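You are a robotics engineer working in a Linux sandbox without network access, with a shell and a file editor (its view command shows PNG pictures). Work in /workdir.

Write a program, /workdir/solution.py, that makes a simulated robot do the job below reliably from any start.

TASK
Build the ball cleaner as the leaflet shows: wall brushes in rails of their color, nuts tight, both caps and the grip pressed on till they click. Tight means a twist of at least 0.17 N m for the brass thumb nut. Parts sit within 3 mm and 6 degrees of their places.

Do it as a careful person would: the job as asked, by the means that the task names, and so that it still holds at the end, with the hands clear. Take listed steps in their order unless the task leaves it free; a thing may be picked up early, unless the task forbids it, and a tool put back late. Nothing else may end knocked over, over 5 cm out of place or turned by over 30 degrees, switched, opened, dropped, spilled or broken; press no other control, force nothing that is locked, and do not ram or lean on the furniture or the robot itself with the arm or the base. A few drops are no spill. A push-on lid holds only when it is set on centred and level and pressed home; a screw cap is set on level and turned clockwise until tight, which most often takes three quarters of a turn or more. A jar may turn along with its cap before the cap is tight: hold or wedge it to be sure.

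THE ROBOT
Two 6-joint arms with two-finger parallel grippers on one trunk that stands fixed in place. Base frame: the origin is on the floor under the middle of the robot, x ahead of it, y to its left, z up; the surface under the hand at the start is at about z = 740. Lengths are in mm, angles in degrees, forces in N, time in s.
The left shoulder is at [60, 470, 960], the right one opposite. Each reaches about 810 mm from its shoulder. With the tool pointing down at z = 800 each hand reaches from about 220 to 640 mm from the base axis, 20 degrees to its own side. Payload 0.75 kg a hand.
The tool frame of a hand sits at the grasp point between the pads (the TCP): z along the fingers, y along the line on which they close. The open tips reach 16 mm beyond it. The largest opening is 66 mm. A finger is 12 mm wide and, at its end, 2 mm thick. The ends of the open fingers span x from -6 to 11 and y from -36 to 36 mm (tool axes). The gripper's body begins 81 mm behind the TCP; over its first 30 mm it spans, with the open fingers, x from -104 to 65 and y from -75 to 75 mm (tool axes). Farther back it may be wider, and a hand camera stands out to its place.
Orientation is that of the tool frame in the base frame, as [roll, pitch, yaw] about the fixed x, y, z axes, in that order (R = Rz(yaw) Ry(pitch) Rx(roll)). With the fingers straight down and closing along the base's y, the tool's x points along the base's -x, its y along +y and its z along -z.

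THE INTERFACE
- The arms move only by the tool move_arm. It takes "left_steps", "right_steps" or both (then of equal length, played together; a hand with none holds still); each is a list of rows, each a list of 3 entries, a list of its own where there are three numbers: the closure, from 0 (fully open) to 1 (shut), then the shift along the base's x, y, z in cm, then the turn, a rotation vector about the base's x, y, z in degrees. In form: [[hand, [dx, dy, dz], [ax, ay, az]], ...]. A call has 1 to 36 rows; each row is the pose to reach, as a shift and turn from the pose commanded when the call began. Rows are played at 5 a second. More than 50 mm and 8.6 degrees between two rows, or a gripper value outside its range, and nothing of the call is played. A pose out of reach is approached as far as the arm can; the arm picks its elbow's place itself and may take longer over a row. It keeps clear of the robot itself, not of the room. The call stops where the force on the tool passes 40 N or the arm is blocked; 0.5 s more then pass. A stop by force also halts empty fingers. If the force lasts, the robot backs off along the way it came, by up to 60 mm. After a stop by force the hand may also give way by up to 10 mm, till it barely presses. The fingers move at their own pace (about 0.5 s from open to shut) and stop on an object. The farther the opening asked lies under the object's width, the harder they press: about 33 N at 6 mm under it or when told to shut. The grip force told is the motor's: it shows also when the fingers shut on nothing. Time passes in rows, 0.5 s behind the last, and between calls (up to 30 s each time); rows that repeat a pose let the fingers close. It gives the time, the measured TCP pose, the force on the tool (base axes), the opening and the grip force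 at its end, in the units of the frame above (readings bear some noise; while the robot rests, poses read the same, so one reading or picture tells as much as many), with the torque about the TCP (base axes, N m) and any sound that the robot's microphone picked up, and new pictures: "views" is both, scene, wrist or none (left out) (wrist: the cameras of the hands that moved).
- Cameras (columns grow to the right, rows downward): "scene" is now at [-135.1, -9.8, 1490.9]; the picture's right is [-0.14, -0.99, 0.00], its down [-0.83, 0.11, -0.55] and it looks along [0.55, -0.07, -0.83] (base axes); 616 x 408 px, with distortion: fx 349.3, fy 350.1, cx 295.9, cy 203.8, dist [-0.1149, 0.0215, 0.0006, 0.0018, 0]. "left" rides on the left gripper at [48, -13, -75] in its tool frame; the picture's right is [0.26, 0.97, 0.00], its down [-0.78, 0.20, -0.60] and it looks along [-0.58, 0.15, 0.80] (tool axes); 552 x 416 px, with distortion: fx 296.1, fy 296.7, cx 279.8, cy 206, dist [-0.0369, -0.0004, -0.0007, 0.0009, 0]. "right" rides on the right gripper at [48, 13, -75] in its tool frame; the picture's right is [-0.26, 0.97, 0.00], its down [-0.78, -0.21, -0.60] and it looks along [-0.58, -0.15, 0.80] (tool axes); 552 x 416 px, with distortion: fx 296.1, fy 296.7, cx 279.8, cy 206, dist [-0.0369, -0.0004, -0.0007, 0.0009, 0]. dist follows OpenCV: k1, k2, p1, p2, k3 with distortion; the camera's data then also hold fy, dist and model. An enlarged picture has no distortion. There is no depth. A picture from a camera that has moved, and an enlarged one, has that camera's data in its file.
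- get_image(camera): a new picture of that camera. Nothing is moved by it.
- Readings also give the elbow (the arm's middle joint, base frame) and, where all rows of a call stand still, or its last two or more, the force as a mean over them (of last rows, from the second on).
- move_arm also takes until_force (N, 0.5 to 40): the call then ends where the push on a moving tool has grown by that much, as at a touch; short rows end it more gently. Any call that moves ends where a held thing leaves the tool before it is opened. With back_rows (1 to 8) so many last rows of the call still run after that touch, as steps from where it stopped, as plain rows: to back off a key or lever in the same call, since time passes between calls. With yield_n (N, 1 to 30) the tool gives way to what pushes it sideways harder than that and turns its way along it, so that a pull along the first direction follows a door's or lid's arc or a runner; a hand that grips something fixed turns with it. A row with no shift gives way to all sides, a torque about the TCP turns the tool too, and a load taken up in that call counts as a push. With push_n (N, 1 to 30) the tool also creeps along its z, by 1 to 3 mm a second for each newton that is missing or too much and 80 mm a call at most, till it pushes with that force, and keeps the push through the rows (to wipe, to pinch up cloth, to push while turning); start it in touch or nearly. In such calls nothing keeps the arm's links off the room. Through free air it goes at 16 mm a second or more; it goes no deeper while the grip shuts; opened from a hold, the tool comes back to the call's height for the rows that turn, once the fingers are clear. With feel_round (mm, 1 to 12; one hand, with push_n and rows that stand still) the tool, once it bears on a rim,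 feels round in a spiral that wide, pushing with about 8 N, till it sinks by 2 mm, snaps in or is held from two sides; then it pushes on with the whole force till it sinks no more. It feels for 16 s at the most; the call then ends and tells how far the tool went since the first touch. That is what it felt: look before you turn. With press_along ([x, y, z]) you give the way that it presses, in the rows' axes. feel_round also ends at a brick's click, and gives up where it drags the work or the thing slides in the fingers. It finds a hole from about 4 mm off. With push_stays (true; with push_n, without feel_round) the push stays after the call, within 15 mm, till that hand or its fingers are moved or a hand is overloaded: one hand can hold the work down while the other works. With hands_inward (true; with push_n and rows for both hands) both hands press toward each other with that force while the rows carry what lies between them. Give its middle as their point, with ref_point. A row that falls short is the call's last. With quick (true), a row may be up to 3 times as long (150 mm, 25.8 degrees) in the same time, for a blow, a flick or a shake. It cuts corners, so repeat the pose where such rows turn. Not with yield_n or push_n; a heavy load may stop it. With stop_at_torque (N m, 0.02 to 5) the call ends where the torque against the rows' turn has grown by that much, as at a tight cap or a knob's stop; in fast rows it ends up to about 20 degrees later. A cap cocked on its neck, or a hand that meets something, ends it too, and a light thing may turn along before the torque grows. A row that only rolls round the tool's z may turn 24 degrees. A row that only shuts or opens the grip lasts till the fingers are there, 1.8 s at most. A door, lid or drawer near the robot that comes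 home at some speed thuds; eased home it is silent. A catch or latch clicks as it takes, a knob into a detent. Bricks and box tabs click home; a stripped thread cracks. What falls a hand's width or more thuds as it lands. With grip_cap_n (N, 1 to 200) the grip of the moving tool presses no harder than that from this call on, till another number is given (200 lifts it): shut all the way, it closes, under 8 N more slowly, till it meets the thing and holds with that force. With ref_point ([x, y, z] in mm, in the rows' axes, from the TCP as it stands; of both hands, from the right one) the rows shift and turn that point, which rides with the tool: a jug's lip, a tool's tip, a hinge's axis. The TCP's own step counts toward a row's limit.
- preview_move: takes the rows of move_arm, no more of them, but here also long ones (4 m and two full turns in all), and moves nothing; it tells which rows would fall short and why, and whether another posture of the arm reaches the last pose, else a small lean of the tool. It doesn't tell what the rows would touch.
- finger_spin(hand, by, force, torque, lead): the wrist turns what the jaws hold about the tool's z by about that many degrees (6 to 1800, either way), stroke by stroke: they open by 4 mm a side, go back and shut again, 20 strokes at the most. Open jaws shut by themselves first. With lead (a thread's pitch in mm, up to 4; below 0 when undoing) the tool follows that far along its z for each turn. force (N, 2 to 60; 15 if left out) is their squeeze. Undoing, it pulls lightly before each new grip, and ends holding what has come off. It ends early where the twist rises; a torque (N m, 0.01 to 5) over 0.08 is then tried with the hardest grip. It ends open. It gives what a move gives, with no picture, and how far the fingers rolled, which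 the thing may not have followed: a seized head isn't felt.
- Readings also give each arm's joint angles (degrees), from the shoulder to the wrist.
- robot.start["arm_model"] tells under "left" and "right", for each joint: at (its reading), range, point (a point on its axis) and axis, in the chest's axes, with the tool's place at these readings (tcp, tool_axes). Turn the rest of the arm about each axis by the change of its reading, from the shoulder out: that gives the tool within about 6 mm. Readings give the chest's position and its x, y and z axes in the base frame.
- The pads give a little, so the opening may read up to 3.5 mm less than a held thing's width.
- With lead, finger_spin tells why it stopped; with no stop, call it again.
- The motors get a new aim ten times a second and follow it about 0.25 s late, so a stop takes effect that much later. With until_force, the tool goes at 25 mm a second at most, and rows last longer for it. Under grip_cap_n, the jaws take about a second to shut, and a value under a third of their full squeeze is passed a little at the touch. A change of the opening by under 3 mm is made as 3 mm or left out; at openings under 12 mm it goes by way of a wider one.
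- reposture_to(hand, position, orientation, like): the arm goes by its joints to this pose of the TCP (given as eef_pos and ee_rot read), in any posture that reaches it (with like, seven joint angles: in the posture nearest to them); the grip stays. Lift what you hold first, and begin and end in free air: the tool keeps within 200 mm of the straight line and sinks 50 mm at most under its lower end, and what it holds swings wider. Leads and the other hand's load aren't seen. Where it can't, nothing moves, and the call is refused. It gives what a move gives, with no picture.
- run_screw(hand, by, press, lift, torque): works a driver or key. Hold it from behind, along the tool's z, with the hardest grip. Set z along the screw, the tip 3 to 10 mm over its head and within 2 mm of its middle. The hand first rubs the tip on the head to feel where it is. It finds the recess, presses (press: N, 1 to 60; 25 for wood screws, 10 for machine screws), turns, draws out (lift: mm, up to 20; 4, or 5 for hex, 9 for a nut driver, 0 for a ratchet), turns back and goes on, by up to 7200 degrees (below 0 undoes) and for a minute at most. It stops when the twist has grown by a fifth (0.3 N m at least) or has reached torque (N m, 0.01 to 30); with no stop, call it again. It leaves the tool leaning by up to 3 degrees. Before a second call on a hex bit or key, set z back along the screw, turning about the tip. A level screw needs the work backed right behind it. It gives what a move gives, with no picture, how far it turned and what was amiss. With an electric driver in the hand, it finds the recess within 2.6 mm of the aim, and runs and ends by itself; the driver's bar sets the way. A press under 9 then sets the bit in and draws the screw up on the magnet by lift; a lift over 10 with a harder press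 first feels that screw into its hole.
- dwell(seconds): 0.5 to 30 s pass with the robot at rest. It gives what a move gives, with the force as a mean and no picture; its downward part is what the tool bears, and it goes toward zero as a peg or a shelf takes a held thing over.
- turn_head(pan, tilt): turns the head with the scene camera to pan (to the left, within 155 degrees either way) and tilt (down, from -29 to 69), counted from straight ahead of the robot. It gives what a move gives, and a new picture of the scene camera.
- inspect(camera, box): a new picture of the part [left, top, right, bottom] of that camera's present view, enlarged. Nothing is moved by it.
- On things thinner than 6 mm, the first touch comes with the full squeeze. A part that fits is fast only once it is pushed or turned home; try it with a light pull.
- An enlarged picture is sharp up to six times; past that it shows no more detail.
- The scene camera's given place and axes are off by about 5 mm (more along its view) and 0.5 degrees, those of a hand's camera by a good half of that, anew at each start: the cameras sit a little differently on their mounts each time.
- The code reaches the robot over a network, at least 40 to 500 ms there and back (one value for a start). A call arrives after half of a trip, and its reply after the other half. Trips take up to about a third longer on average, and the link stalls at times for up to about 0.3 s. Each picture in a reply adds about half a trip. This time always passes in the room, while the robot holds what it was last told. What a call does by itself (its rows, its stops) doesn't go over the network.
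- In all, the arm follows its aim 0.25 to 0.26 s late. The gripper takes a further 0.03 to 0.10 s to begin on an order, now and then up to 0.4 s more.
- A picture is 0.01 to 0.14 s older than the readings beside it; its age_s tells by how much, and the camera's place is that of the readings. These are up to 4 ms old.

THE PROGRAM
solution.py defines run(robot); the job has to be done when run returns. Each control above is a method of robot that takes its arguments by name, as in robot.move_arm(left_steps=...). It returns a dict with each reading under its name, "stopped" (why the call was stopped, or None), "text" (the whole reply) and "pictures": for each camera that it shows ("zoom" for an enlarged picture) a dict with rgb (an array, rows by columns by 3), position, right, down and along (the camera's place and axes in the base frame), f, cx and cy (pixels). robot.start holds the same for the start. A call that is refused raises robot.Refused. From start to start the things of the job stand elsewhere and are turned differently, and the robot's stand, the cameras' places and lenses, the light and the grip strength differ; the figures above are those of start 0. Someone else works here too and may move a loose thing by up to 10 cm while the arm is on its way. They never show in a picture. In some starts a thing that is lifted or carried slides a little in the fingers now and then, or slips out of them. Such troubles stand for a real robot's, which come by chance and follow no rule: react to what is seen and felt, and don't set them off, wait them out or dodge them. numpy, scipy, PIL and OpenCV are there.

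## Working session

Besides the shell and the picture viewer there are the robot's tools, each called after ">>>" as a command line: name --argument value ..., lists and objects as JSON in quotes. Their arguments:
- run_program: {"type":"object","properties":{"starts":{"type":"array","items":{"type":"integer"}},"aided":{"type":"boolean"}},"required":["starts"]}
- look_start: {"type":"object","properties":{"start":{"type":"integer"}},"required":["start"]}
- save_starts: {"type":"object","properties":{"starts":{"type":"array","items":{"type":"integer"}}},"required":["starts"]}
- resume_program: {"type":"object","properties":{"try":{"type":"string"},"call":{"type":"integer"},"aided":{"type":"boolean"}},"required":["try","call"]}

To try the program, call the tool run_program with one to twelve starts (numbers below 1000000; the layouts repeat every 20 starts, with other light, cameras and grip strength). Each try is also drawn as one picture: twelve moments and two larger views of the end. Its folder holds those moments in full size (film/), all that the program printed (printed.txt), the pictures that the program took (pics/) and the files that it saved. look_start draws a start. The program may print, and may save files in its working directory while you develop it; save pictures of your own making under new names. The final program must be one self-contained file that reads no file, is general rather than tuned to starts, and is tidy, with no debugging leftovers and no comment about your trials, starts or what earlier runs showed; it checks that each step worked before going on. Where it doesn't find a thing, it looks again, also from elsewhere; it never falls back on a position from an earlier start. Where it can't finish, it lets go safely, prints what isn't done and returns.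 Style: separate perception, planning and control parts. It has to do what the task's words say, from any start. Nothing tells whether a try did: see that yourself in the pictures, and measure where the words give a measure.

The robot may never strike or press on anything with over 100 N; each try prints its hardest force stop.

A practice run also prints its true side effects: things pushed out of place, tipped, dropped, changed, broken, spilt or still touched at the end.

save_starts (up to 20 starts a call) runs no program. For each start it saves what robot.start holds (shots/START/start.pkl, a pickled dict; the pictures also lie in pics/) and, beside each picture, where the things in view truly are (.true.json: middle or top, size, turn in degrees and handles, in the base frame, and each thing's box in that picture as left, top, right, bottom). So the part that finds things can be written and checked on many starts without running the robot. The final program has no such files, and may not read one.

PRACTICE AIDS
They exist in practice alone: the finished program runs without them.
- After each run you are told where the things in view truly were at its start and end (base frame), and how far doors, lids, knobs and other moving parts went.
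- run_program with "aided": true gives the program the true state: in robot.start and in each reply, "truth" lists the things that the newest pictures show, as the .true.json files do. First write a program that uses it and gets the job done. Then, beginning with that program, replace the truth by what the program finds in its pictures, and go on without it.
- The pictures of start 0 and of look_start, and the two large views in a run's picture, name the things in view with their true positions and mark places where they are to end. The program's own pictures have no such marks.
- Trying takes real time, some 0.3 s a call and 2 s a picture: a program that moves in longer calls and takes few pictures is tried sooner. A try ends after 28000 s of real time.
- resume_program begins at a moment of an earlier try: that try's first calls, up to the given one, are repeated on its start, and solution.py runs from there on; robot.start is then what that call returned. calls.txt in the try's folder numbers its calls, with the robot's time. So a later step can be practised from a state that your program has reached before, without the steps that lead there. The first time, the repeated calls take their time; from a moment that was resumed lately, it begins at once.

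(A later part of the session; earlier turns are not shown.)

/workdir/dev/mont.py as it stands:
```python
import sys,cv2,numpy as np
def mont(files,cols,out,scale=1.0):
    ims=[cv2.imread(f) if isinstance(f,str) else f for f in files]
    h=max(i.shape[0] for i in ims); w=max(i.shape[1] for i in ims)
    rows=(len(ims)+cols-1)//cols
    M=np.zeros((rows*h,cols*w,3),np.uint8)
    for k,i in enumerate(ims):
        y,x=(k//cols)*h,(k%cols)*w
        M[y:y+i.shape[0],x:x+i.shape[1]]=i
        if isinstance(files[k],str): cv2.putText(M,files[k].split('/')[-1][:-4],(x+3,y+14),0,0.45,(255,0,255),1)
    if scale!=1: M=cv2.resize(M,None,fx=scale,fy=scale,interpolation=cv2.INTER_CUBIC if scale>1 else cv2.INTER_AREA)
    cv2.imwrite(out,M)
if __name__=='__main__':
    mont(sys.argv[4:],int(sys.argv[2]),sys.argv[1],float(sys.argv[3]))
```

```bash
cd /workdir && cat dev/y2.py; cat dev/harness.py; cat dev/common.py | head -120; ls runs | tail -30; awk "/STEP seal ring/{f=1} /STEP lid/{f=0} f" runs/029_start324/say.txt | cut -c1-220 | head -120
```

```text
JOBS = []
_job = Job.__init__
def job_init(self, robot): _job(self, robot); JOBS.append(self)
Job.__init__ = job_init
_do = Job.do
def do(self, step):
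    say('######## STEP', step.part); _do(self, step)
Job.do = do
def main(robot):
    CAP[0] = 1700
    final_run(robot)
    print('time', robot.time); finish(JOBS[0])
# ---- development harness ----
import pickle, os, sys, time as _time, json, traceback
np.set_printoptions(precision=2, suppress=True, linewidth=170)
LOG = []
CAP = [1e9]
class TimeUp(Exception): pass
class Recorder:
    def __init__(s, robot):
        s._r = robot; s.start = robot.start; s.Refused = robot.Refused; s.n = 0; s.time = robot.start.get('time'); s.truth = robot.start.get('truth')
    def __getattr__(s, name):
        def f(**kw):
            if s.time > CAP[0]: raise TimeUp()
            r = getattr(s._r, name)(**kw); s.n += 1; s.time = r.get('time', s.time); s.truth = r.get('truth', s.truth)
            LOG.append(dict(n=s.n, name=name, args=kw, reply={k: ({c: {a: b for a, b in p.items() if a != 'rgb'} for c, p in v.items()} if k == 'pictures' else v) for k, v in r.items()}))
            extra = [l for l in r['text'].splitlines() if not l.startswith(('time', 'left_', 'right_', 'chest', 'head', 'left joints', 'right joints', 'stops so far'))]
            if name not in ('inspect', 'get_image', 'turn_head') and (extra or r['stopped']): say('   >>', name, r['stopped'], '||', ' | '.join(extra)[:700])
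            return r
        return f
REC = None
_out = []
def say(*a):
    _out.append(f"[{REC.n} {REC.time}] " + ' '.join(str(x) for x in a))
def overlay(pic, members, T, bl, col, im=None, scale=2):
    if im is None: im = cv2.resize(np.ascontiguousarray(pic.rgb[:, :, ::-1]), None, fx=scale, fy=scale, interpolation=cv2.INTER_CUBIC)
    o = Outline(pic, members, T, bl, limit=1500)
    if len(o):
        for u, v in pic.project(apply(T, o.points)):
            cv2.circle(im, (int(((u + .5) * scale - .5) * 4), int(((v + .5) * scale - .5) * 4)), 4, col, -1, cv2.LINE_AA, 2)
    return im
_match = Scene.match
_ims = {}
FITS = []
def match(self, shot, frame, members, blockers, least, doubt=None):
    t0 = _time.process_time()
    prior = frame.seen_from(shot.camera)[0]
    f = _match(self, shot, frame, members, blockers, least, doubt)
    name = getattr(frame, 'name', 'fingers'); cam = 'scene' if shot.camera is self.head else [a.side for a in self.body.arms if a.camera is shot.camera][0]
    tw = pose_twist(inverse(prior) @ f.pose)
    say(f"  fit {cam} {name}{'+' if len(members) > 1 else ''} share {f.share:.2f} n {f.count} twist {tw.round(1)} {_time.process_time() - t0:.1f}s", '' if f.share >= least else 'REJECTED')
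    key = f"{REC.n:03d}_{cam}"
    im = overlay(shot.picture, members, f.pose, blockers, ((255, 0, 255) if len(members) > 1 else (0, 255, 255)) if f.share >= least else (0, 0, 255), _ims.get(key))
    _ims.clear(); _ims[key] = im
    cv2.imwrite(f"o_{key}.jpg", im, [cv2.IMWRITE_JPEG_QUALITY, 88])
    FITS.append(dict(n=REC.n, cam=cam, name=name, pose=f.pose, cov=f.cov, share=f.share, joints={a.side: a.joints for a in self.body.arms}, aim={a.side: a.aim for a in self.body.arms}, width={a.side: a.width for a in self.body.arms}, world=frame.pose, campose=shot.camera.pose, group=len(members)))
    return f
Scene.match = match
def truth_pose(t):
    yaw = t['yaw'] + 90; c = np.array(t['centre'], float); n = t['name']
    name = {'ball cleaner tub': 'tub', 'round floor brush': 'floor brush', 'paddle rotor': 'rotor', 'teal bushing': 'bushing', 'ball cleaner lid': 'lid', 'crank arm': 'crank', 'brass thumb nut': 'nut', 'green port cap': 'port cap', 'black shaft cap': 'shaft cap', 'red crank grip': 'grip'}.get(n, n)
    if 'grip' in n: name = 'grip'
    if name not in KINDS: return None, None
    m = KINDS[name].model; mid = (m.low + m.high) / 2
    if name == 'rotor': mid = np.array([-10.2, 0, 44])
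    T = upright(0, 0, 0, yaw); T[:3, 3] = c - apply(T, mid)
    return name, T
def dev_run(robot, main):
    global REC
    REC = Recorder(robot)
    try: main(REC)
    except TimeUp: say('TIME UP')
    except BaseException as e:
        say('EXC', traceback.format_exc()[-1500:]); print(traceback.format_exc()[-600:])
    finally:
        pickle.dump(dict(log=LOG, fits=FITS, start={k: v for k, v in robot.start.items() if k != 'pictures'}), open('log.pkl', 'wb'))
        open('say.txt', 'w').write('\n'.join(_out) + '\n')
_follow = Body.follow
def follow(self, ways, speed, free=True):
    r = _follow(self, ways, speed, free)
    for a, w in ways.items():
        say(f"move {a.side[0]} by {(a.tool_at(w[-1]) - a.tool_at(w[0]))[:3,3].round(1)} off {(a.tool.pose - a.tool_at(w[-1]))[:3,3].round(1)} Fz {a.force[2]} w {a.width}" + ('' if free else ' C'))
    return r
Body.follow = follow
_grip = Body.grip
def grip(self, a, opening):
    _grip(self, a, opening); say('grip', a.side, a.opening, '->', a.width, a.squeeze, a.force)
Body.grip = grip
_strain = Body.strain
def strain(self, a, aim):
    r = _strain(self, a, aim); say('  strain', a.tool.pose[:3, 3].round(1), 'F', a.force, 'T', a.torque, 'w', a.width, 'clicks', self.clicks); return r
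Body.strain = strain
_roll = Body.roll
def roll(self, a, angle, *b, **k):
    r = _roll(self, a, angle, *b, **k); say('  ROLL to', round(angle, 1), 'STOP' if r else '', 'J7', a.joints[5].round(1), 'aim', a.aim[5].round(1), 'pos', a.tool.pose[:3, 3].round(1), 'F', a.force, 'T', a.torque, 'w', a.width, a.squeeze); return r
Body.roll = roll
def truths():
    out = []
    for t in REC.truth or []:
        n, T = truth_pose(t)
        if n: out.append((n, T, t))
    return out
def say_truth(scene, *names):
    T = truths(); tub = [p for n, p, _ in T if n == 'tub']
    for n, p, t in T:
        if n in names:
            q = inverse(tub[0]) @ p if tub and n != 'tub' else p
            if n == 'tub' or not tub or np.linalg.norm(q[:2, 3]) < 130: say('   TRUTH', n, q[:3, 3].round(1), round(yaw_of(q), 1), {k: v for k, v in t.items() if k not in ('name', 'centre', 'yaw', 'box', 'camera', 'size')})
_lower = Skills.lower
def lower(self, arm, part, place, aside=(0, 0)):
    say('  before lower', pose_twist(inverse(place.pose) @ part.pose).round(1), 'aside', np.round(aside, 1))
    h = _lower(self, arm, part, place, aside)
    say('  LOWERED', part.name, h.round(1), pose_twist(inverse(place.pose) @ part.pose)[3:].round(1), 'F', arm.force)
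    return h
Skills.lower = lower
_approach = Skills.approach
def approach(self, arm, part, grasp):
    t = part.pose @ grasp.tool
    say('===== APPROACH', part.name, arm.side, grasp.frame[:3, 3].round(), 'yaw', round(yaw_of(grasp.frame)), 'lean', round(180 - tilt_of(grasp.tool)), 'tilt', round(180 - tilt_of(t)), 'w', grasp.width, 'at', part.pose[:3, 3].round())
    _approach(self, arm, part, grasp)
Skills.approach = approach
_take = Skills.take
def take(self, arm, part):
    _take(self, arm, part); say('  in hand', pose_twist(part.grasp.tool @ part.local).round(1))
Skills.take = take
_release = Skills.release
def release(self, arm, part, place):
    try: _release(self, arm, part, place)
    finally:
        say('  RELEASED', part.name, pose_twist(inverse(place.pose) @ part.pose).round(1)); say_truth(self.scene, part.name, 'rotor' if place.base is not part.root else '')
Skills.release = release
_steer = Skills.steer
def steer(self, arm, grip, grasp, press):
    crank = grip.parent
    try: _steer(self, arm, grip, grasp, press)
    finally:
        say('  STEERED', press, 'clicks', self.body.clicks, 'crank', pose_twist(inverse(self.scene.tub.pose) @ crank.pose).round(1), 'grip', pose_twist(grip.local).round(1)); say_truth(self.scene, 'rotor', 'crank', 'grip')
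Skills.steer = steer
_screw = Skills.screw
def screw(self, arm, nut, grasp, place):
    try: _screw(self, arm, nut, grasp, place)
    finally: say('  SCREWED', place.offset_of(nut).round(1)); say_truth(self.scene, 'nut', 'tub', 'lid')
_wrench = Skills.wrench
def wrench(self, arm, nut):
    r = _wrench(self, arm, nut); say('  WRENCHED', round(r, 2)); say_truth(self.scene, 'nut'); return r
Skills.wrench = wrench
Skills.screw = screw
_drag = Skills.drag
def drag(self, arm, tub, grasp, goal):
    _drag(self, arm, tub, grasp, goal); say('  DRAGGED', tub.pose[:3, 3].round(1), round(yaw_of(tub.pose), 1)); say_truth(self.scene, 'tub')
Skills.drag = drag
_survey = Scene.survey
def survey(self, *a):
    t0 = _time.process_time(); _survey(self, *a)
    say('SURVEY', f'{_time.process_time() - t0:.0f}s', 'missing', [t.name for t in self.missing], '; '.join(f"{t.name} {t.pose[:3, 3].round()} {yaw_of(t.pose):.0f}" for t in self.things if not t.rides_on(self.tub)))
Scene.survey = survey
_accept = Scene.accept
def accept(self, thing, sightings):
    top = sorted(sightings, key=lambda s: -s.score)[:4]
    say('  SIGHT', thing.name, ' | '.join(f"{s.score:.2f} {s.ground[:3, 3].round()} y{yaw_of(s.ground):.0f} t{tilt_of(s.stance.rest):.0f}" for s in top))
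    return _accept(self, thing, sightings)
Scene.accept = accept
_realign = Scene.realign
def realign(self, shot, thing):
    r = _realign(self, shot, thing); say('  REALIGN', r); return r
Scene.realign = realign
_mishap = Halt.__init__
def mishap(self, *a):
    _mishap(self, *a); say('MISHAP' if isinstance(self, Mishap) else 'HALT', *a)
Halt.__init__ = mishap
def layout(robot):
    d = [np.abs(np.array(pickle.load(open(f'/workdir/shots/{i}/start.pkl', 'rb'))['left_eef_pos']) - robot.start['left_eef_pos']).sum() for i in range(20)]
    return int(np.argmin(d))
def steps(*names):
    return [next(s for s in LEAFLET if s.part == n) for n in names]
def finish(job):
    job.skills.park(); tub = job.scene.tub; job.scene.measure(job.scene.zoom(np.vstack([tub.corners, tub.corners + 50 * UP])), tub); say_truth(job.scene, *KIT)
final_run = run
def run(robot): dev_run(robot, main)
DROPS = {}
_insert0 = Skills.insert
def insert0(self, arm, part, place):
    if DROPS.get(part.name):
        share = DROPS[part.name].pop(0)
        self.move(self.parking([o for o in self.body.arms if o is not arm]))
        aims = arm.leading(arm.paced(self.route(arm, place.tool_for(part, place.entry + HOVER)), 32)); n = share
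        rows = arm.rows(aims[:n + 2])
        for r in rows[n - 1:]: r[0] = float(max(0, 1 - (part.grasp.width + 8) / 66))
        self.body.call('move_arm', **{f'{arm.side}_steps': rows}); arm.lose_aim(); self.body.grip(arm, 0)
        say('DEV DROP', part.name, 'from', part.pose[:3, 3].round()); part.lose()
        raise Mishap(f'the {part.name} was let go')
    _insert0(self, arm, part, place)
Skills.insert = insert0
_hunt = Scene.hunt
def hunt(self, thing, shot, area, hints):
    t0 = _time.process_time(); r = _hunt(self, thing, shot, area, hints)
    say('  HUNT', thing.name, np.round(area.middle), r, thing.pose[:3, 3].round(1), 'tilt', round(tilt_of(thing.pose)), f'{_time.process_time() - t0:.0f}s')
021_start6
021_start7
021_start8
021_start9
022_start0
022_start1
023_start100
023_start101
023_start102
023_start103
023_start104
023_start105
023_start106
023_start107
023_start108
023_start109
023_start110
023_start111
029_start319
029_start324
029_start326
029_start336
029_start345
029_start347
029_start353
029_start355
029_start376
029_start387
029_start396
029_start397
[189 331.1] ######## STEP seal ring
[189 331.1] ===== APPROACH seal ring left [ 5. 75.  3.] yaw -4 lean 0 tilt 0 w 9 at [607. 349. 758.]
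[190 337.6] move l by [327.3 464.4 -84. ] off [-0.4  3.2  3.8] Fz 1.6 w 26.7
[191 337.6]   fit left board+ share 0.58 n 116 twist [ 5.1  0.5  1.8 -1.7 -1.3 -0.3] 0.1s 
[191 337.6]   fit left seal ring share 0.77 n 85 twist [-0.6 -0.2  1.1  0.2  0.2 -0.5] 0.0s 
[192 340.0] move l by [ -2.7  -5.9 -23.2] off [-0.7 -3.6 -0.8] Fz 0.8 w 26.7
[193 341.2] move l by [0.9 3.5 0.6] off [-0.2 -2.9 -0.1] Fz -2.3 w 26.7
[194 342.5] move l by [0.2 2.9 0.1] off [-0.5 -0.7  0.1] Fz -2.7 w 26.7
[195 342.5]   fit left board+ share 0.68 n 150 twist [ 0.1 -0.1 -1.7 -0.3 -0.3  0.3] 0.1s 
[195 342.5]   fit left seal ring share 0.73 n 120 twist [-0.2 -0.1  0.  -0.   0.1 -0.1] 0.1s 
[196 344.7] move l by [ -0.1   0.7 -15.3] off [ 0.4 -0.6 -0.3] Fz 1.6 w 26.7
[197 346.4] grip left 0 -> 8.2 22.6 [-6.6  0.6  3.5]
[198 348.0] move l by [-0.  0. 28.] off [-0.4 -0.3 -2. ] Fz -3.0 w 8.2
[199 348.0]   fit left seal ring share 0.65 n 73 twist [-5.1  0.2 -0.6  0.4  2.3 -3.4] 0.1s 
[200 348.0]   fit scene seal ring share 0.69 n 548 twist [-2.3  4.3 -3.   1.4 -1.2  0.3] 0.2s 
[200 348.0]   in hand [-4.4  0.3 -0.   1.4  0.5 -3.4]
[201 351.7]    >> move_arm stopped in row 7 (left hand): the held thing left the tool; the commanded pose is now the measured one || stopped in row 7 (left hand): the held thing left the tool; the commanded pose is now t
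[201 351.7] move l by [-320.9 -386.3   89.2] off [312.5 349.5  24.8] Fz -1.5 w 0.0
[201 351.7] MISHAP the seal ring slipped out of the fingers
[202 355.0] move l by [-263.9  154.    59.6] off [1.2 1.9 2.5] Fz 0.5 w 0.0
[204 356.3]   fit scene tub+ share 0.74 n 496 twist [-3.1 -0.1  3.4  0.2 -0.1  0.2] 0.2s 
[205 356.3]   fit scene board+ share 0.72 n 416 twist [-1.3 -1.2 -1.   0.5  0.4  0.2] 0.2s 
[205 356.3]   fit scene bushing share 0.94 n 109 twist [-1.3 -0.8 -2.  -0.   0.1  0.1] 0.0s 
[206 356.3]   fit scene board+ share 0.77 n 700 twist [-0.8  0.3 -1.2 -0.1  0.  -0.1] 0.2s 
[206 356.3]   fit scene lid share 0.73 n 542 twist [ 0.5 -0.3 -0.8  0.  -0.  -0.1] 0.1s 
[206 356.3]   fit scene port cap share 0.93 n 117 twist [ 0.2 -0.1  0.8 -0.  -0.  -0. ] 0.0s 
[206 356.3]   fit scene crank share 0.76 n 219 twist [ 1.4 -0.5 -1.6  0.  -0.  -0.1] 0.1s 
[206 356.3]   fit scene grip share 0.82 n 104 twist [-2.4  1.5 -3.  -0.  -0.  -0. ] 0.0s 
[206 356.3]   fit scene nut share 0.82 n 73 twist [-1.2  0.4 -1.3  0.  -0.  -0. ] 0.0s 
[206 356.3]   fit scene nut share 0.83 n 75 twist [-2.2  0.6 -2.3  0.   0.  -0. ] 0.0s 
[206 356.3]   fit scene nut share 0.84 n 76 twist [-3.8  0.8 -3.5 -0.  -0.  -0. ] 0.0s 
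[206 356.3]   fit scene shaft cap share 0.87 n 60 twist [-1.6  0.5 -1.7 -0.  -0.1 -0. ] 0.0s 
[206 356.3] SURVEY 1s missing ['seal ring'] board [569. 286. 738.] 179; board [ 578. -282.  738.] -180; tub [290. -40. 738.] 3; lid [ 612. -343.  762.] 0; port cap [ 480. -170.  747.] -180; crank [ 474. -247.  747.] 0; g
[208 356.3]   SIGHT seal ring 1.31 [613. 379. 745.] y-5 t0 | 1.31 [603. 380. 733.] y-5 t0 | 1.20 [603. 380. 733.] y105 t0 | 1.20 [601. 389. 745.] y105 t0
[208 356.3]   fit scene seal ring share 0.76 n 583 twist [ 0.8  0.5 -0.9  0.1 -0.1  0. ] 0.1s 
[208 356.3]   HUNT seal ring [595. 312.] True [603.8 380.1 744.7] tilt 0 4s
[208 356.3]     TRUE {'name': 'seal ring', 'centre': [603.0, 377.0, 751.0], 'size': [188.0, 178.0, 5.0], 'yaw': -95.0, 'tilt': 0, 'foot_top_z': [749.0, 754.0]}
[208 356.3] ===== APPROACH seal ring left [ 5. 75.  7.] yaw -4 lean 0 tilt 0 w 9 at [604. 380. 745.]
[209 367.3] move l by [ 275.   -88.  -176.1] off [-1.1  1.  -4.3] Fz 1.7 w 27.1
[210 367.3]   fit left board+ share 0.42 n 155 twist [ 0.7  1.5 -0.3  0.1 -0.4  0.7] 0.1s 
[210 367.3]   fit left seal ring share 0.71 n 110 twist [-2.5 -0.3  3.7  0.4  0.3 -1.5] 0.1s 
[211 369.6] move l by [ -1.3  -2.6 -18.4] off [ 1.7 -0.4  0.6] Fz 2.0 w 27.1
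[212 370.9] move l by [-1.6  0.4 -0.6] off [-0.8  0.6  0.8] Fz 0.7 w 27.1
[213 370.9]   fit left board+ share 0.65 n 164 twist [-0.7 -0.5 -1.1 -0.3 -0.1  0.1] 0.1s 
[213 370.9]   fit left seal ring share 0.71 n 123 twist [-0.2 -0.2  0.3  0.2  0.1 -0.2] 0.1s 
[214 373.0] move l by [  1.2  -0.4 -10.8] off [ 1.1 -0.1  0.6] Fz 1.5 w 27.1
[215 374.4] move l by [-1.1  0.1 -0.6] off [-1.1  0.2 -1. ] Fz 0.1 w 27.1
[216 375.6] move l by [ 1.1 -0.2  1. ] off [ 0.2 -1.  -1. ] Fz -1.6 w 27.1
[217 377.2] grip left 0 -> 0.0 18.5 [ 8.9 -0.5 -2.5]
[217 377.2] MISHAP the fingers missed the seal ring
[218 380.9] move l by [-277.1   88.7  205.5] off [ 0.9 -1.6  3. ] Fz 0.6 w 0.0
[220 382.2]   fit scene tub+ share 0.75 n 497 twist [-1.2  0.2  3.   0.2 -0.1  0.1] 0.2s 
[221 382.2]   fit scene board+ share 0.72 n 416 twist [-0.6  0.  -1.3  0.1  0.2 -0.1] 0.1s 
[221 382.2]   fit scene bushing share 0.94 n 109 twist [-1.1 -0.6 -1.7 -0.   0.   0. ] 0.0s 
[222 382.2]   fit scene board+ share 0.77 n 700 twist [-0.4  0.1 -0.6 -0.   0.  -0.1] 0.2s 
[222 382.2]   fit scene lid share 0.73 n 542 twist [ 0.2 -0.1 -0.3  0.   0.   0. ] 0.1s 
[222 382.2]   fit scene port cap share 0.92 n 117 twist [ 0.9 -0.2  1.1 -0.  -0.   0. ] 0.0s 
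[222 382.2]   fit scene crank share 0.75 n 219 twist [ 1.7 -0.8 -2.1  0.  -0.   0. ] 0.1s 
[222 382.2]   fit scene grip share 0.82 n 104 twist [-2.2  1.4 -2.8  0.  -0.  -0. ] 0.0s 
[222 382.2]   fit scene nut share 0.84 n 73 twist [-1.4  0.4 -1.6 -0.   0.  -0. ] 0.0s 
[222 382.2]   fit scene nut share 0.82 n 75 twist [-2.4  0.5 -2.5  0.   0.  -0. ] 0.0s 
[222 382.2]   fit scene nut share 0.80 n 76 twist [-2.   0.4 -1.9  0.  -0.  -0. ] 0.0s 
[222 382.2]   fit scene shaft cap share 0.87 n 60 twist [-1.4  0.5 -1.6 -0.  -0.1 -0. ] 0.0s 
[222 382.2] SURVEY 1s missing ['seal ring'] board [569. 286. 738.] 179; board [ 578. -282.  738.] -180; tub [290. -40. 738.] 3; lid [ 612. -343.  762.] 0; port cap [ 481. -170.  747.] -180; crank [ 475. -248.  747.] 0; g
[224 382.2]   SIGHT seal ring 1.20 [600. 384. 734.] y102 t0 | 1.19 [599. 394. 745.] y102 t0 | 1.19 [601. 384. 733.] y-8 t0 | 1.19 [610. 383. 745.] y-8 t0
[224 382.2]   fit scene seal ring share 0.69 n 580 twist [ -0.1   0.3 -13.3   0.3   0.   -0. ] 0.1s 
[224 382.2]   HUNT seal ring [602. 379.] True [599.  383.5 747.2] tilt 0 4s
[224 382.2]     TRUE {'name': 'seal ring', 'centre': [600.0, 381.0, 751.0], 'size': [188.0, 178.0, 5.0], 'yaw': -98.0, 'tilt': 0, 'foot_top_z': [749.0, 754.0]}
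[224 382.2] ===== APPROACH seal ring left [ 5. 75.  7.] yaw -4 lean 0 tilt 0 w 9 at [599. 383. 747.]
[225 393.8] move l by [ 181.9 -163.1 -173.2] off [-0.8  1.6 -3.8] Fz 2.4 w 27.1
[226 393.8]   fit left board+ share 0.60 n 137 twist [-2.6 -1.3 -0.4  0.2  0.6 -0.1] 0.1s 
[226 393.8]   fit left seal ring share 0.55 n 98 twist [-0.3 -0.2  0.5  0.1  0.1  0.5] 0.1s 
[227 396.1] move l by [  3.3  -1.1 -21.6] off [ 0.3 -0.3  0.5] Fz 3.4 w 27.1
[228 396.1]   fit left board+ share 0.56 n 142 twist [-0.2 -0.1  0.4  0.2  0.   0.1] 0.1s 
[228 396.1]   fit left seal ring share 0.52 n 123 twist [-0.1 -0.   0.2  0.1  0.3  0. ] 0.1s 
[229 398.2] move l by [ -0.3   0.3 -10.3] off [ 0.6 -0.7  1.1] Fz 1.7 w 27.1
[230 399.9] grip left 0 -> 0.0 18.0 [-0.5 -0.4  3.4]
[230 399.9] MISHAP the fingers missed the seal ring
[231 404.2] move l by [-181.9  165.7  205.2] off [ 1.2 -1.   2.1] Fz 0.2 w 0.0
[233 405.5]   fit scene tub+ share 0.74 n 498 twist [-1.1  0.1  2.7  0.1 -0.1  0. ] 0.2s 
[234 405.5]   fit scene board+ share 0.71 n 416 twist [-0.6  0.1 -1.   0.1  0.  -0. ] 0.1s 
[234 405.5]   fit scene bushing share 0.94 n 109 twist [-1.3 -0.7 -1.7 -0.   0.   0. ] 0.0s 
[235 405.5]   fit scene board+ share 0.77 n 700 twist [-0.3  0.  -0.4 -0.   0.  -0. ] 0.2s 
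[235 405.5]   fit scene lid share 0.73 n 542 twist [ 0.1 -0.1 -0.2  0.  -0.  -0. ] 0.1s 
[235 405.5]   fit scene port cap share 0.91 n 117 twist [ 1.  -0.3  1.2 -0.  -0.   0. ] 0.0s 
[235 405.5]   fit scene crank share 0.74 n 219 twist [ 1.6 -0.7 -1.9  0.  -0.   0. ] 0.1s 
[235 405.5]   fit scene grip share 0.81 n 104 twist [-2.2  1.4 -2.7  0.  -0.  -0. ] 0.0s 
[235 405.5]   fit scene nut share 0.84 n 73 twist [-1.2  0.3 -1.4  0.   0.  -0. ] 0.0s 
[235 405.5]   fit scene nut share 0.83 n 75 twist [-1.9  0.4 -2.   0.   0.   0. ] 0.0s 
[235 405.5]   fit scene nut share 0.80 n 76 twist [-1.9  0.4 -1.8  0.   0.  -0. ] 0.0s 
[235 405.5]   fit scene shaft cap share 0.87 n 60 twist [-1.3  0.4 -1.5 -0.  -0.1  0. ] 0.0s 
[235 405.5] SURVEY 1s missing ['seal ring'] board [569. 286. 737.] 179; board [ 579. -281.  737.] -180; tub [290. -40. 738.] 3; lid [ 612. -343.  761.] 0; port cap [ 481. -170.  746.] -180; crank [ 475. -247.  746.] 0; g
[237 405.5]   SIGHT seal ring 1.30 [600. 385. 733.] y-8 t0 | 1.30 [610. 384. 745.] y-8 t0 | 1.18 [601. 385. 732.] y-118 t0 | 1.11 [600. 385. 733.] y-148 t0
[237 405.5]   fit scene seal ring share 0.74 n 580 twist [ -0.3  -0.3 -12.8  -0.1   0.3  -0. ] 0.1s 
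[237 405.5]   HUNT seal ring [599. 384.] True [598.5 383.9 746.9] tilt 0 4s
[237 405.5]     TRUE {'name': 'seal ring', 'centre': [600.0, 382.0, 751.0], 'size': [188.0, 178.0, 5.0], 'yaw': -98.0, 'tilt': 0, 'foot_top_z': [749.0, 754.0]}
[237 405.5] ===== APPROACH seal ring left [ 5. 75.  7.] yaw -4 lean 0 tilt 0 w 9 at [598. 384. 747.]
[238 416.4] move l by [ 271.4  -83.2 -172.6] off [-2.7  3.  -1.4] Fz 2.2 w 27.1
[239 416.4]   fit left board+ share 0.60 n 172 twist [ 0.  -0.9 -1.8 -0.3 -0.2 -0.3] 0.1s 
[239 416.4]   fit left seal ring share 0.66 n 121 twist [-0.5 -0.3  1.3  0.3  0.3 -0.6] 0.1s 
[240 418.8] move l by [  3.4  -3.5 -22.6] off [ 1.1 -1.8 -1.8] Fz 1.2 w 27.1
[241 420.1] move l by [-1.1  1.8  1.8] off [-0.3 -2.4 -0.1] Fz -2.5 w 27.1
[242 421.3] move l by [0.3 2.4 0.1] off [ 0.2 -0.9  0.7] Fz 0.7 w 27.1
[243 421.3]   fit left board+ share 0.69 n 169 twist [ 0.2  0.5 -0.5  0.1 -0.3  0. ] 0.1s 
[243 421.3]   fit left seal ring share 0.71 n 123 twist [ 0.  -0.2 -0.1  0.1  0.3 -0.1] 0.1s 
[244 423.4] move l by [ -0.4   0.4 -11.5] off [1.6 0.5 0.7] Fz 2.0 w 27.1
[245 424.7] move l by [-1.5 -0.5 -0.7] off [-0.2  0.3 -0.3] Fz 2.4 w 27.1
[246 426.4] grip left 0 -> 0.0 18.0 [-9.   0.6  1.5]
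[246 426.4] MISHAP the fingers missed the seal ring
[247 430.1] move l by [-274.6   84.   206.2] off [ 1.8 -1.   3.7] Fz 0.2 w 0.0
[249 431.4]   fit scene tub+ share 0.74 n 498 twist [-1.2  0.1  2.5  0.1 -0.   0. ] 0.2s 
[250 431.4]   fit scene board+ share 0.72 n 416 twist [-0.1  0.2 -0.7  0.   0.1 -0. ] 0.1s 
[250 431.4]   fit scene bushing share 0.94 n 109 twist [-0.9 -0.5 -1.3 -0.   0.   0. ] 0.0s 
[251 431.4]   fit scene board+ share 0.77 n 700 twist [-0.3  0.  -0.4 -0.   0.  -0. ] 0.2s 
[251 431.4]   fit scene lid share 0.73 n 542 twist [ 0.2 -0.1 -0.3  0.   0.  -0. ] 0.1s 
[251 431.4]   fit scene port cap share 0.90 n 117 twist [ 0.9 -0.2  1.1 -0.  -0.   0. ] 0.0s 
[251 431.4]   fit scene crank share 0.73 n 219 twist [ 1.6 -0.7 -1.9  0.  -0.   0. ] 0.1s 
[251 431.4]   fit scene grip share 0.80 n 104 twist [-2.3  1.4 -2.8  0.  -0.   0. ] 0.0s 
[251 431.4]   fit scene nut share 0.84 n 73 twist [-1.2  0.3 -1.3  0.   0.  -0. ] 0.0s 
[251 431.4]   fit scene nut share 0.83 n 75 twist [-2.5  0.6 -2.6  0.   0.  -0. ] 0.0s 
```

```bash
cd /workdir && ls runs/029_start324/o_19* runs/029_start324/o_20* runs/029_start324/o_21*; python3 dev/mont.py /tmp/m.png 3 0.55 runs/029_start324/o_195_left.jpg runs/029_start324/o_199_left.jpg runs/029_start324/o_200_scene.jpg runs/029_start324/o_208_scene.jpg runs/029_start324/o_213_left.jpg runs/029_start324/o_243_left.jpg; grep -h -A1 "fit scene seal ring" runs/0{23,29}_start*/say.txt | grep "in hand"; for d in runs/029_start*; do echo $d; awk "/STEP seal ring/{f=1} /STEP lid/{f=0} f" $d/say.txt | grep -E "APPROACH|in hand|MISHAP|grip .* 0 ->" | cut -c1-150; done
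```

```text
runs/029_start324/o_191_left.jpg
runs/029_start324/o_195_left.jpg
runs/029_start324/o_199_left.jpg
runs/029_start324/o_200_scene.jpg
runs/029_start324/o_204_scene.jpg
runs/029_start324/o_205_scene.jpg
runs/029_start324/o_206_scene.jpg
runs/029_start324/o_208_scene.jpg
runs/029_start324/o_210_left.jpg
runs/029_start324/o_213_left.jpg
[46 82.1]   in hand [-4.8  0.1 -1.6  1.2  1.  -3.4]
[47 92.2]   in hand [-4.1  0.  -0.7  0.8  0.8 -3.1]
[64 137.9]   in hand [ 0.5  0.2  1.6  0.7  0.8 -0.7]
[48 96.7]   in hand [-3.3  0.2 -3.   2.8  2.1 -3.9]
[188 312.1]   in hand [-4.8  0.2  0.1  0.9  0.1 -3.4]
[200 348.0]   in hand [-4.4  0.3 -0.   1.4  0.5 -3.4]
[276 475.3]   in hand [ 2.6  6.6  0.6  0.3  0.1 -6. ]
[182 280.3]   in hand [-5.1  0.3 -1.1  1.4  1.2 -3.4]
[181 274.3]   in hand [-5.   0.2 -1.8  1.8  0.8 -3.3]
[201 325.0]   in hand [-4.7  0.2  0.2  0.5  0.1 -3.3]
[189 297.9]   in hand [-5.5  0.3 -0.9  1.1  0.6 -3.8]
[216 322.9]   in hand [-4.5  0.4 -1.4  2.3  2.3 -3.7]
[187 287.1]   in hand [-5.1  0.1 -0.9  1.1  0.2 -3.5]
[185 270.2]   in hand [-4.5  0.2 -0.6  1.2  0.2 -3.5]
[180 270.1]   in hand [-5.   0.2 -2.7  2.   1.3 -3.6]
[179 263.7]   in hand [-4.6  0.1 -0.6  0.9 -0.4 -3.6]
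[203 329.7]   in hand [-4.6  0.3 -2.8  2.1  1.6 -3.7]
runs/029_start319
[177 296.4] ===== APPROACH seal ring left [ 5. 75.  3.] yaw -4 lean 0 tilt 0 w 9 at [602. 365. 758.]
[185 310.5] grip left 0 -> 8.0 33.0 [ 5.4 -0.9  5.4]
[188 312.1]   in hand [-4.8  0.2  0.1  0.9  0.1 -3.4]
runs/029_start324
[189 331.1] ===== APPROACH seal ring left [ 5. 75.  3.] yaw -4 lean 0 tilt 0 w 9 at [607. 349. 758.]
[197 346.4] grip left 0 -> 8.2 22.6 [-6.6  0.6  3.5]
[200 348.0]   in hand [-4.4  0.3 -0.   1.4  0.5 -3.4]
[201 351.7] MISHAP the seal ring slipped out of the fingers
[208 356.3] ===== APPROACH seal ring left [ 5. 75.  7.] yaw -4 lean 0 tilt 0 w 9 at [604. 380. 745.]
[217 377.2] grip left 0 -> 0.0 18.5 [ 8.9 -0.5 -2.5]
[217 377.2] MISHAP the fingers missed the seal ring
[224 382.2] ===== APPROACH seal ring left [ 5. 75.  7.] yaw -4 lean 0 tilt 0 w 9 at [599. 383. 747.]
[230 399.9] grip left 0 -> 0.0 18.0 [-0.5 -0.4  3.4]
[230 399.9] MISHAP the fingers missed the seal ring
[237 405.5] ===== APPROACH seal ring left [ 5. 75.  7.] yaw -4 lean 0 tilt 0 w 9 at [598. 384. 747.]
[246 426.4] grip left 0 -> 0.0 18.0 [-9.   0.6  1.5]
[246 426.4] MISHAP the fingers missed the seal ring
[253 431.4] ===== APPROACH seal ring left [ 5. 75.  7.] yaw -4 lean 0 tilt 0 w 9 at [599. 384. 746.]
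[260 450.0] grip left 0 -> 0.0 18.3 [-8.9  0.4  1.6]
[260 450.0] MISHAP the fingers missed the seal ring
[267 455.1] ===== APPROACH seal ring left [ 69. -31.   7.] yaw -114 lean 26 tilt 26 w 9 at [601. 384. 746.]
[273 473.5] grip left 0 -> 7.3 23.2 [-3.8  1.5  4.3]
[276 475.3]   in hand [ 2.6  6.6  0.6  0.3  0.1 -6. ]
runs/029_start326
[171 265.5] ===== APPROACH seal ring left [ 5. 75.  3.] yaw -4 lean 0 tilt 0 w 9 at [607. 362. 759.]
[179 278.9] grip left 0 -> 8.1 33.5 [-5.5  0.6  0.6]
[182 280.3]   in hand [-5.1  0.3 -1.1  1.4  1.2 -3.4]
runs/029_start336
[171 261.5] ===== APPROACH seal ring left [ 5. 75.  3.] yaw -4 lean 0 tilt 0 w 9 at [605. 359. 758.]
[178 272.9] grip left 0 -> 8.1 29.8 [-10.4   0.7   1.5]
[181 274.3]   in hand [-5.   0.2 -1.8  1.8  0.8 -3.3]
[182 280.1] MISHAP the seal ring slipped out of the fingers
runs/029_start345
[190 309.5] ===== APPROACH seal ring left [ 5. 75.  3.] yaw -4 lean 0 tilt 0 w 9 at [603. 366. 759.]
[198 323.5] grip left 0 -> 8.1 33.1 [ 6.5 -1.1 -0.3]
[201 325.0]   in hand [-4.7  0.2  0.2  0.5  0.1 -3.3]
runs/029_start347
[177 281.8] ===== APPROACH seal ring left [ 5. 75.  3.] yaw -4 lean 0 tilt 0 w 9 at [617. 365. 757.]
[186 296.4] grip left 0 -> 8.2 32.6 [-8.9  1.4  1.6]
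[189 297.9]   in hand [-5.5  0.3 -0.9  1.1  0.6 -3.8]
runs/029_start353
[204 307.9] ===== APPROACH seal ring left [ 5. 75.  3.] yaw -4 lean 0 tilt 0 w 9 at [593. 362. 757.]
[213 321.5] grip left 0 -> 8.2 27.2 [11.5 -1.3  0. ]
[216 322.9]   in hand [-4.5  0.4 -1.4  2.3  2.3 -3.7]
runs/029_start355
[178 274.6] ===== APPROACH seal ring left [ 5. 75.  3.] yaw -4 lean 0 tilt 0 w 9 at [604. 383. 758.]
[184 285.7] grip left 0 -> 8.1 32.6 [-1.   1.4  2.6]
[187 287.1]   in hand [-5.1  0.1 -0.9  1.1  0.2 -3.5]
runs/029_start376
[172 254.5] ===== APPROACH seal ring left [ 5. 75.  3.] yaw -4 lean 0 tilt 0 w 9 at [608. 362. 758.]
[182 268.8] grip left 0 -> 8.2 30.7 [ 7.7 -1.1 -0.4]
[185 270.2]   in hand [-4.5  0.2 -0.6  1.2  0.2 -3.5]
runs/029_start387
[169 256.4] ===== APPROACH seal ring left [ 5. 75.  3.] yaw -4 lean 0 tilt 0 w 9 at [616. 361. 758.]
[177 268.8] grip left 0 -> 8.2 26.0 [-5.3  0.3  3.6]
[180 270.1]   in hand [-5.   0.2 -2.7  2.   1.3 -3.6]
runs/029_start396
[169 250.9] ===== APPROACH seal ring left [ 5. 75.  3.] yaw -4 lean 0 tilt 0 w 9 at [608. 359. 759.]
[176 262.4] grip left 0 -> 8.2 29.0 [-0.3  0.8  3.9]
[179 263.7]   in hand [-4.6  0.1 -0.6  0.9 -0.4 -3.6]
runs/029_start397
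[194 316.6] ===== APPROACH seal ring left [ 5. 75.  3.] yaw -4 lean 0 tilt 0 w 9 at [606. 361. 758.]
[200 328.2] grip left 0 -> 8.2 28.1 [-9.3  2.4  2.5]
[203 329.7]   in hand [-4.6  0.3 -2.8  2.1  1.6 -3.7]
```

View /tmp/m.png

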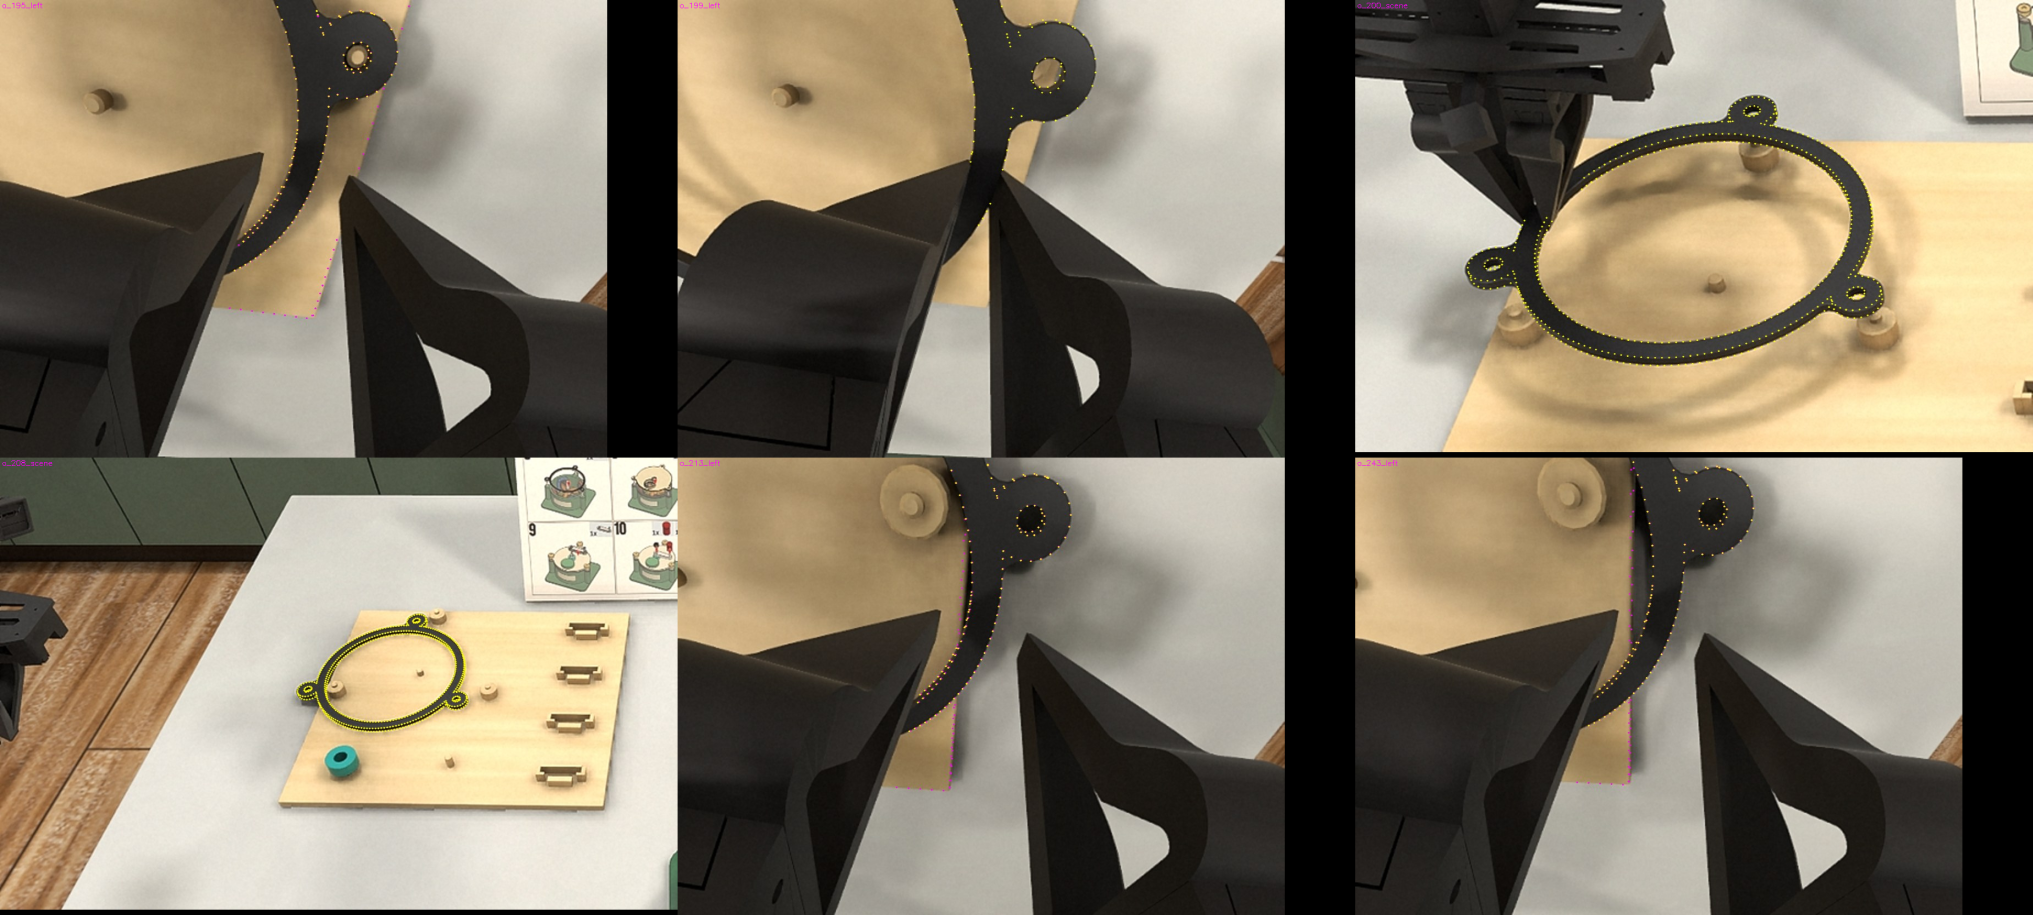

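```bash
cd /workdir && for s in 355 387 353 336; do echo == $s; grep -n -B7 -A0 "slipped out" runs/029_start$s/say.txt | grep -v "  fit " | cut -c1-200; grep -A2 "HUNT.*True" runs/029_start$s/say.txt | cut -c1-200; done
```

```text
== 355
500-[313 501.2] move r by [-0.1 -1.3 -0.2] off [-0.5  0.7 -0.4] Fz -3.0 w 43.2
501-[314 502.6] grip right 0 -> 23.7 32.5 [ 8.5  5.5 -0.4]
502-[315 504.2] move r by [ 0. -0. 28.] off [ 0.5  0.5 -1.6] Fz -4.3 w 23.7
504-[316 504.2]   in hand [0.5 0.4 0.6 0.5 0.1 0. ]
505-[317 506.6]    >> move_arm stopped in row 5 (right hand): the held thing left the tool; the commanded pose is now the measured one || stopped in row 5 (right hand): the held thing left the tool; t
506-[317 506.6] move r by [-357.4   22.2   98.7] off [353.6 -22.8   6.9] Fz -0.1 w 0.0
507:[317 506.6] MISHAP the nut slipped out of the fingers
[324 511.9]   HUNT nut [ 617. -146.] True [ 615.  -153.7  763.5] tilt 89 3s
[324 511.9]     TRUE {'name': 'brass thumb nut', 'centre': [605.0, -172.0, 761.0], 'size': [25.0, 25.0, 17.0], 'yaw': -10.0, 'tilt': 90, 'foot_top_z': [744.0, 777.0]}
[324 511.9]     TRUE {'name': 'brass thumb nut', 'centre': [543.0, -156.0, 757.0], 'size': [25.0, 25.0, 17.0], 'yaw': -90.0, 'tilt': 0, 'foot_top_z': [749.0, 766.0]}
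== 387
833-[531 852.7] move r by [0.8 1.1 0.6] off [ 0.1 -0.1 -0.7] Fz -1.5 w 40.0
834-[532 854.1] grip right 0 -> 21.4 25.9 [-2.2 -2.6 -0.2]
835-[533 855.5] move r by [ 0. -0. 28.] off [1.8 1.1 1.6] Fz -3.1 w 21.4
837-[534 855.5]   in hand [ 0.3  0.1  1.9 -0.1  0.  -0.3]
838-[535 857.9]    >> move_arm stopped in row 5 (right hand): the held thing left the tool; the commanded pose is now the measured one || stopped in row 5 (right hand): the held thing left the tool; t
839-[535 857.9] move r by [-173.7  196.4  119.3] off [ 161.6 -178.9  -10.6] Fz 0.2 w 0.0
840:[535 857.9] MISHAP the crank slipped out of the fingers
--
869-[557 893.0] move r by [ -3.7  -0.8 -17.1] off [ 1.  -0.7  1. ] Fz 3.4 w 6.4
870-[558 894.0] move r by [-1.1  0.7 -1. ] off [ 0.3 -0.3  0.1] Fz 3.2 w 6.4
871-[558 894.0]   before lower [-7.1 -0.3  0.2 -0.1 -0.1  0. ] aside [0 0]
872-[559 895.1] move r by [-0.3  0.3 -7. ] off [ 0.  -0.1  0.2] Fz 3.2 w 6.5 C
873-[560 896.9]    >> move_arm stopped in row 3 (right hand): the held thing left the tool; the commanded pose is now the measured one || stopped in row 3 (right hand): the held thing left the tool; t
874-[560 896.9] move r by [-0.   0.1 -3.2] off [0.  0.1 1.3] Fz 1.5 w 0.0 C
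875:[560 896.9] MISHAP the crank slipped out of the fingers
[544 862.6]   HUNT crank [ 463. -226.] True [ 478.8 -218.8  762.4] tilt 90 11s
[544 862.6]     TRUE {'name': 'crank arm', 'centre': [489.0, -249.0, 759.0], 'size': [83.0, 24.0, 36.0], 'yaw': -89.0, 'tilt': 90, 'foot_top_z': [746.0, 773.0]}
[544 862.6] ===== APPROACH crank right [  0. -62.  25.] yaw 0 lean 70 tilt 21 w 8 at [ 479. -219.  762.]
--
[569 901.1]   HUNT crank [ 268. -250.] True [ 263.9 -247.   755.5] tilt 91 10s
[569 901.1]     TRUE {'name': 'crank arm', 'centre': [272.0, -279.0, 750.0], 'size': [83.0, 24.0, 36.0], 'yaw': -93.0, 'tilt': 90, 'foot_top_z': [737.0, 764.0]}
[569 901.1] ===== APPROACH crank right [  0. -62.  25.] yaw 0 lean 50 tilt 41 w 8 at [ 264. -247.  755.]
== 353
280-[169 255.8] move l by [ -0.1   0.7 -26.4] off [-0.1 -0.4 -0.2] Fz 2.1 w 30.0
281-[170 257.2] grip left 0 -> 10.9 27.7 [ 2.4 -1.2  5.5]
282-[171 258.6] move l by [ 0.  0. 28.] off [-1.   0.4 -2.4] Fz -4.6 w 10.9
284-[172 258.6]   in hand [ 0.4 -0.4  0.6 -0.1 -0.2 -0.3]
285-[173 261.1]    >> move_arm stopped in row 6 (left hand): the held thing left the tool; the commanded pose is now the measured one || stopped in row 6 (left hand): the held thing left the tool; the
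286-[173 261.1] move l by [-176.7 -333.2   55.1] off [172.3 269.4  38.4] Fz 0.0 w 0.0
287:[173 261.1] MISHAP the rotor slipped out of the fingers
[181 265.4]   HUNT rotor [460. 230.] True [466.5 295.6 746.1] tilt 0 13s
[181 265.4]     TRUE {'name': 'paddle rotor', 'centre': [461.0, 285.0, 793.0], 'size': [78.0, 68.0, 88.0], 'yaw': -29.0, 'tilt': 0, 'foot_top_z': [749.0, 837.0]}
[181 265.4] ===== APPROACH rotor left [ 0.  0. 60.] yaw -80 lean 0 tilt 0 w 12 at [466. 296. 746.]
== 336
302-[178 272.9] grip left 0 -> 8.1 29.8 [-10.4   0.7   1.5]
303-[179 274.3] move l by [-0.  0. 28.] off [-0.9  0.8 -2.6] Fz -3.6 w 7.8
306-[181 274.3]   in hand [-5.   0.2 -1.8  1.8  0.8 -3.3]
307-[182 280.1]    >> move_arm stopped in row 23 (left hand): the held thing left the tool; the commanded pose is now the measured one || stopped in row 23 (left hand): the held thing left the tool; t
308-[182 280.1] move l by [-321.3 -398.4   88.4] off [-1.9 -1.3  0.8] Fz 2.6 w 0.0
309:[182 280.1] MISHAP the seal ring slipped out of the fingers
```

```bash
cd /workdir && for s in 397 376 345; do echo == $s; grep -E "MISHAP|STEP|APPROACH|in hand|RELEASED" runs/029_start$s/say.txt | grep -B3 -A4 MISHAP | cut -c1-200; done
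```

```text
== 397
[566 971.2] ######## STEP grip
[566 971.2] ===== APPROACH grip right [ 0.  0. 22.] yaw 180 lean 0 tilt 0 w 21.6 at [ 463. -398.  749.]
[574 983.1]   in hand [-0.2 -0.1  3.2  0.   1.3 -0.2]
[620 1038.8] MISHAP the grip does not go in
[639 1064.9]   RELEASED grip [ 0.3  1.2  3.5 -1.   2.5 -0. ]
[639 1064.9] ===== APPROACH grip right [ 0.  0. 22.] yaw -150 lean 0 tilt 8 w 21.6 at [ 301. -109.  856.]
[654 1086.3] ######## STEP shaft cap
[654 1086.3] ===== APPROACH shaft cap right [0. 0. 9.] yaw -160 lean 0 tilt 0 w 20.6 at [ 525. -225.  749.]
== 376
[506 804.2] ######## STEP bushing
[506 804.2] ===== APPROACH bushing left [ 0.  0. 15.] yaw 0 lean 0 tilt 1 w 30 at [471. 401. 751.]
[515 815.7]   in hand [-0.1  0.   0.6 -0.3  0.  -0.2]
[567 874.6] MISHAP the bushing does not go in
[625 940.8] MISHAP the bushing does not go in
[672 997.4]   RELEASED bushing [ 0.4  0.1  0.1  0.6 -1.5 -0. ]
[672 997.4] ######## STEP crank
[672 997.4] ===== APPROACH crank right [  0. -16.   9.] yaw -90 lean 0 tilt 0 w 22.5 at [ 466. -249.  749.]
[684 1014.7]   in hand [-0.  -1.3 -2.1 -0.7  1.   0.7]
== 345
[133 230.2] ===== APPROACH blue wall brush left [-1.  0. 55.] yaw 0 lean 18 tilt 18 w 40 at [531. 186. 750.]
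[142 242.3]   in hand [ 2.   0.2  0.2  0.2 -1.5 -0. ]
[154 258.1]   RELEASED blue wall brush [ 1.6 -2.6  1.7 -2.8 -2.8 -1.8]
[154 258.1] MISHAP no hand can bring the blue wall brush to its place
[165 265.6] ######## STEP rotor
[165 265.6] ===== APPROACH rotor left [ 0.  0. 60.] yaw 0 lean 0 tilt 0 w 12 at [473. 303. 749.]
[178 291.9]   in hand [ 0.2  0.3 -0.9  0.2  0.2 -0. ]
[190 309.5]   RELEASED rotor [ 0.5 -0.4 -1.8 -0.1  0.2  0.2]
--
[246 386.4] ######## STEP nut
[246 386.4] ===== APPROACH nut right [ 0.  0. 11.] yaw 180 lean 42 tilt 42 w 25 at [ 679. -151.  749.]
[256 401.2]   in hand [-0.4 -0.  -1.9 -0.4 -1.  -0. ]
[320 481.9] MISHAP the nut does not go in
[368 543.9]   RELEASED nut [ 0.1 -0.1  7.   0.6 -1.6  0. ]
[368 543.9] ===== APPROACH nut right [ 1. -3. 12.] yaw 120 lean 0 tilt 2 w 25 at [388. -31. 834.]
[413 656.5] ===== APPROACH nut right [ 1. -3. 12.] yaw 120 lean 0 tilt 1 w 25 at [388. -28. 827.]
[427 675.1] ######## STEP nut
```

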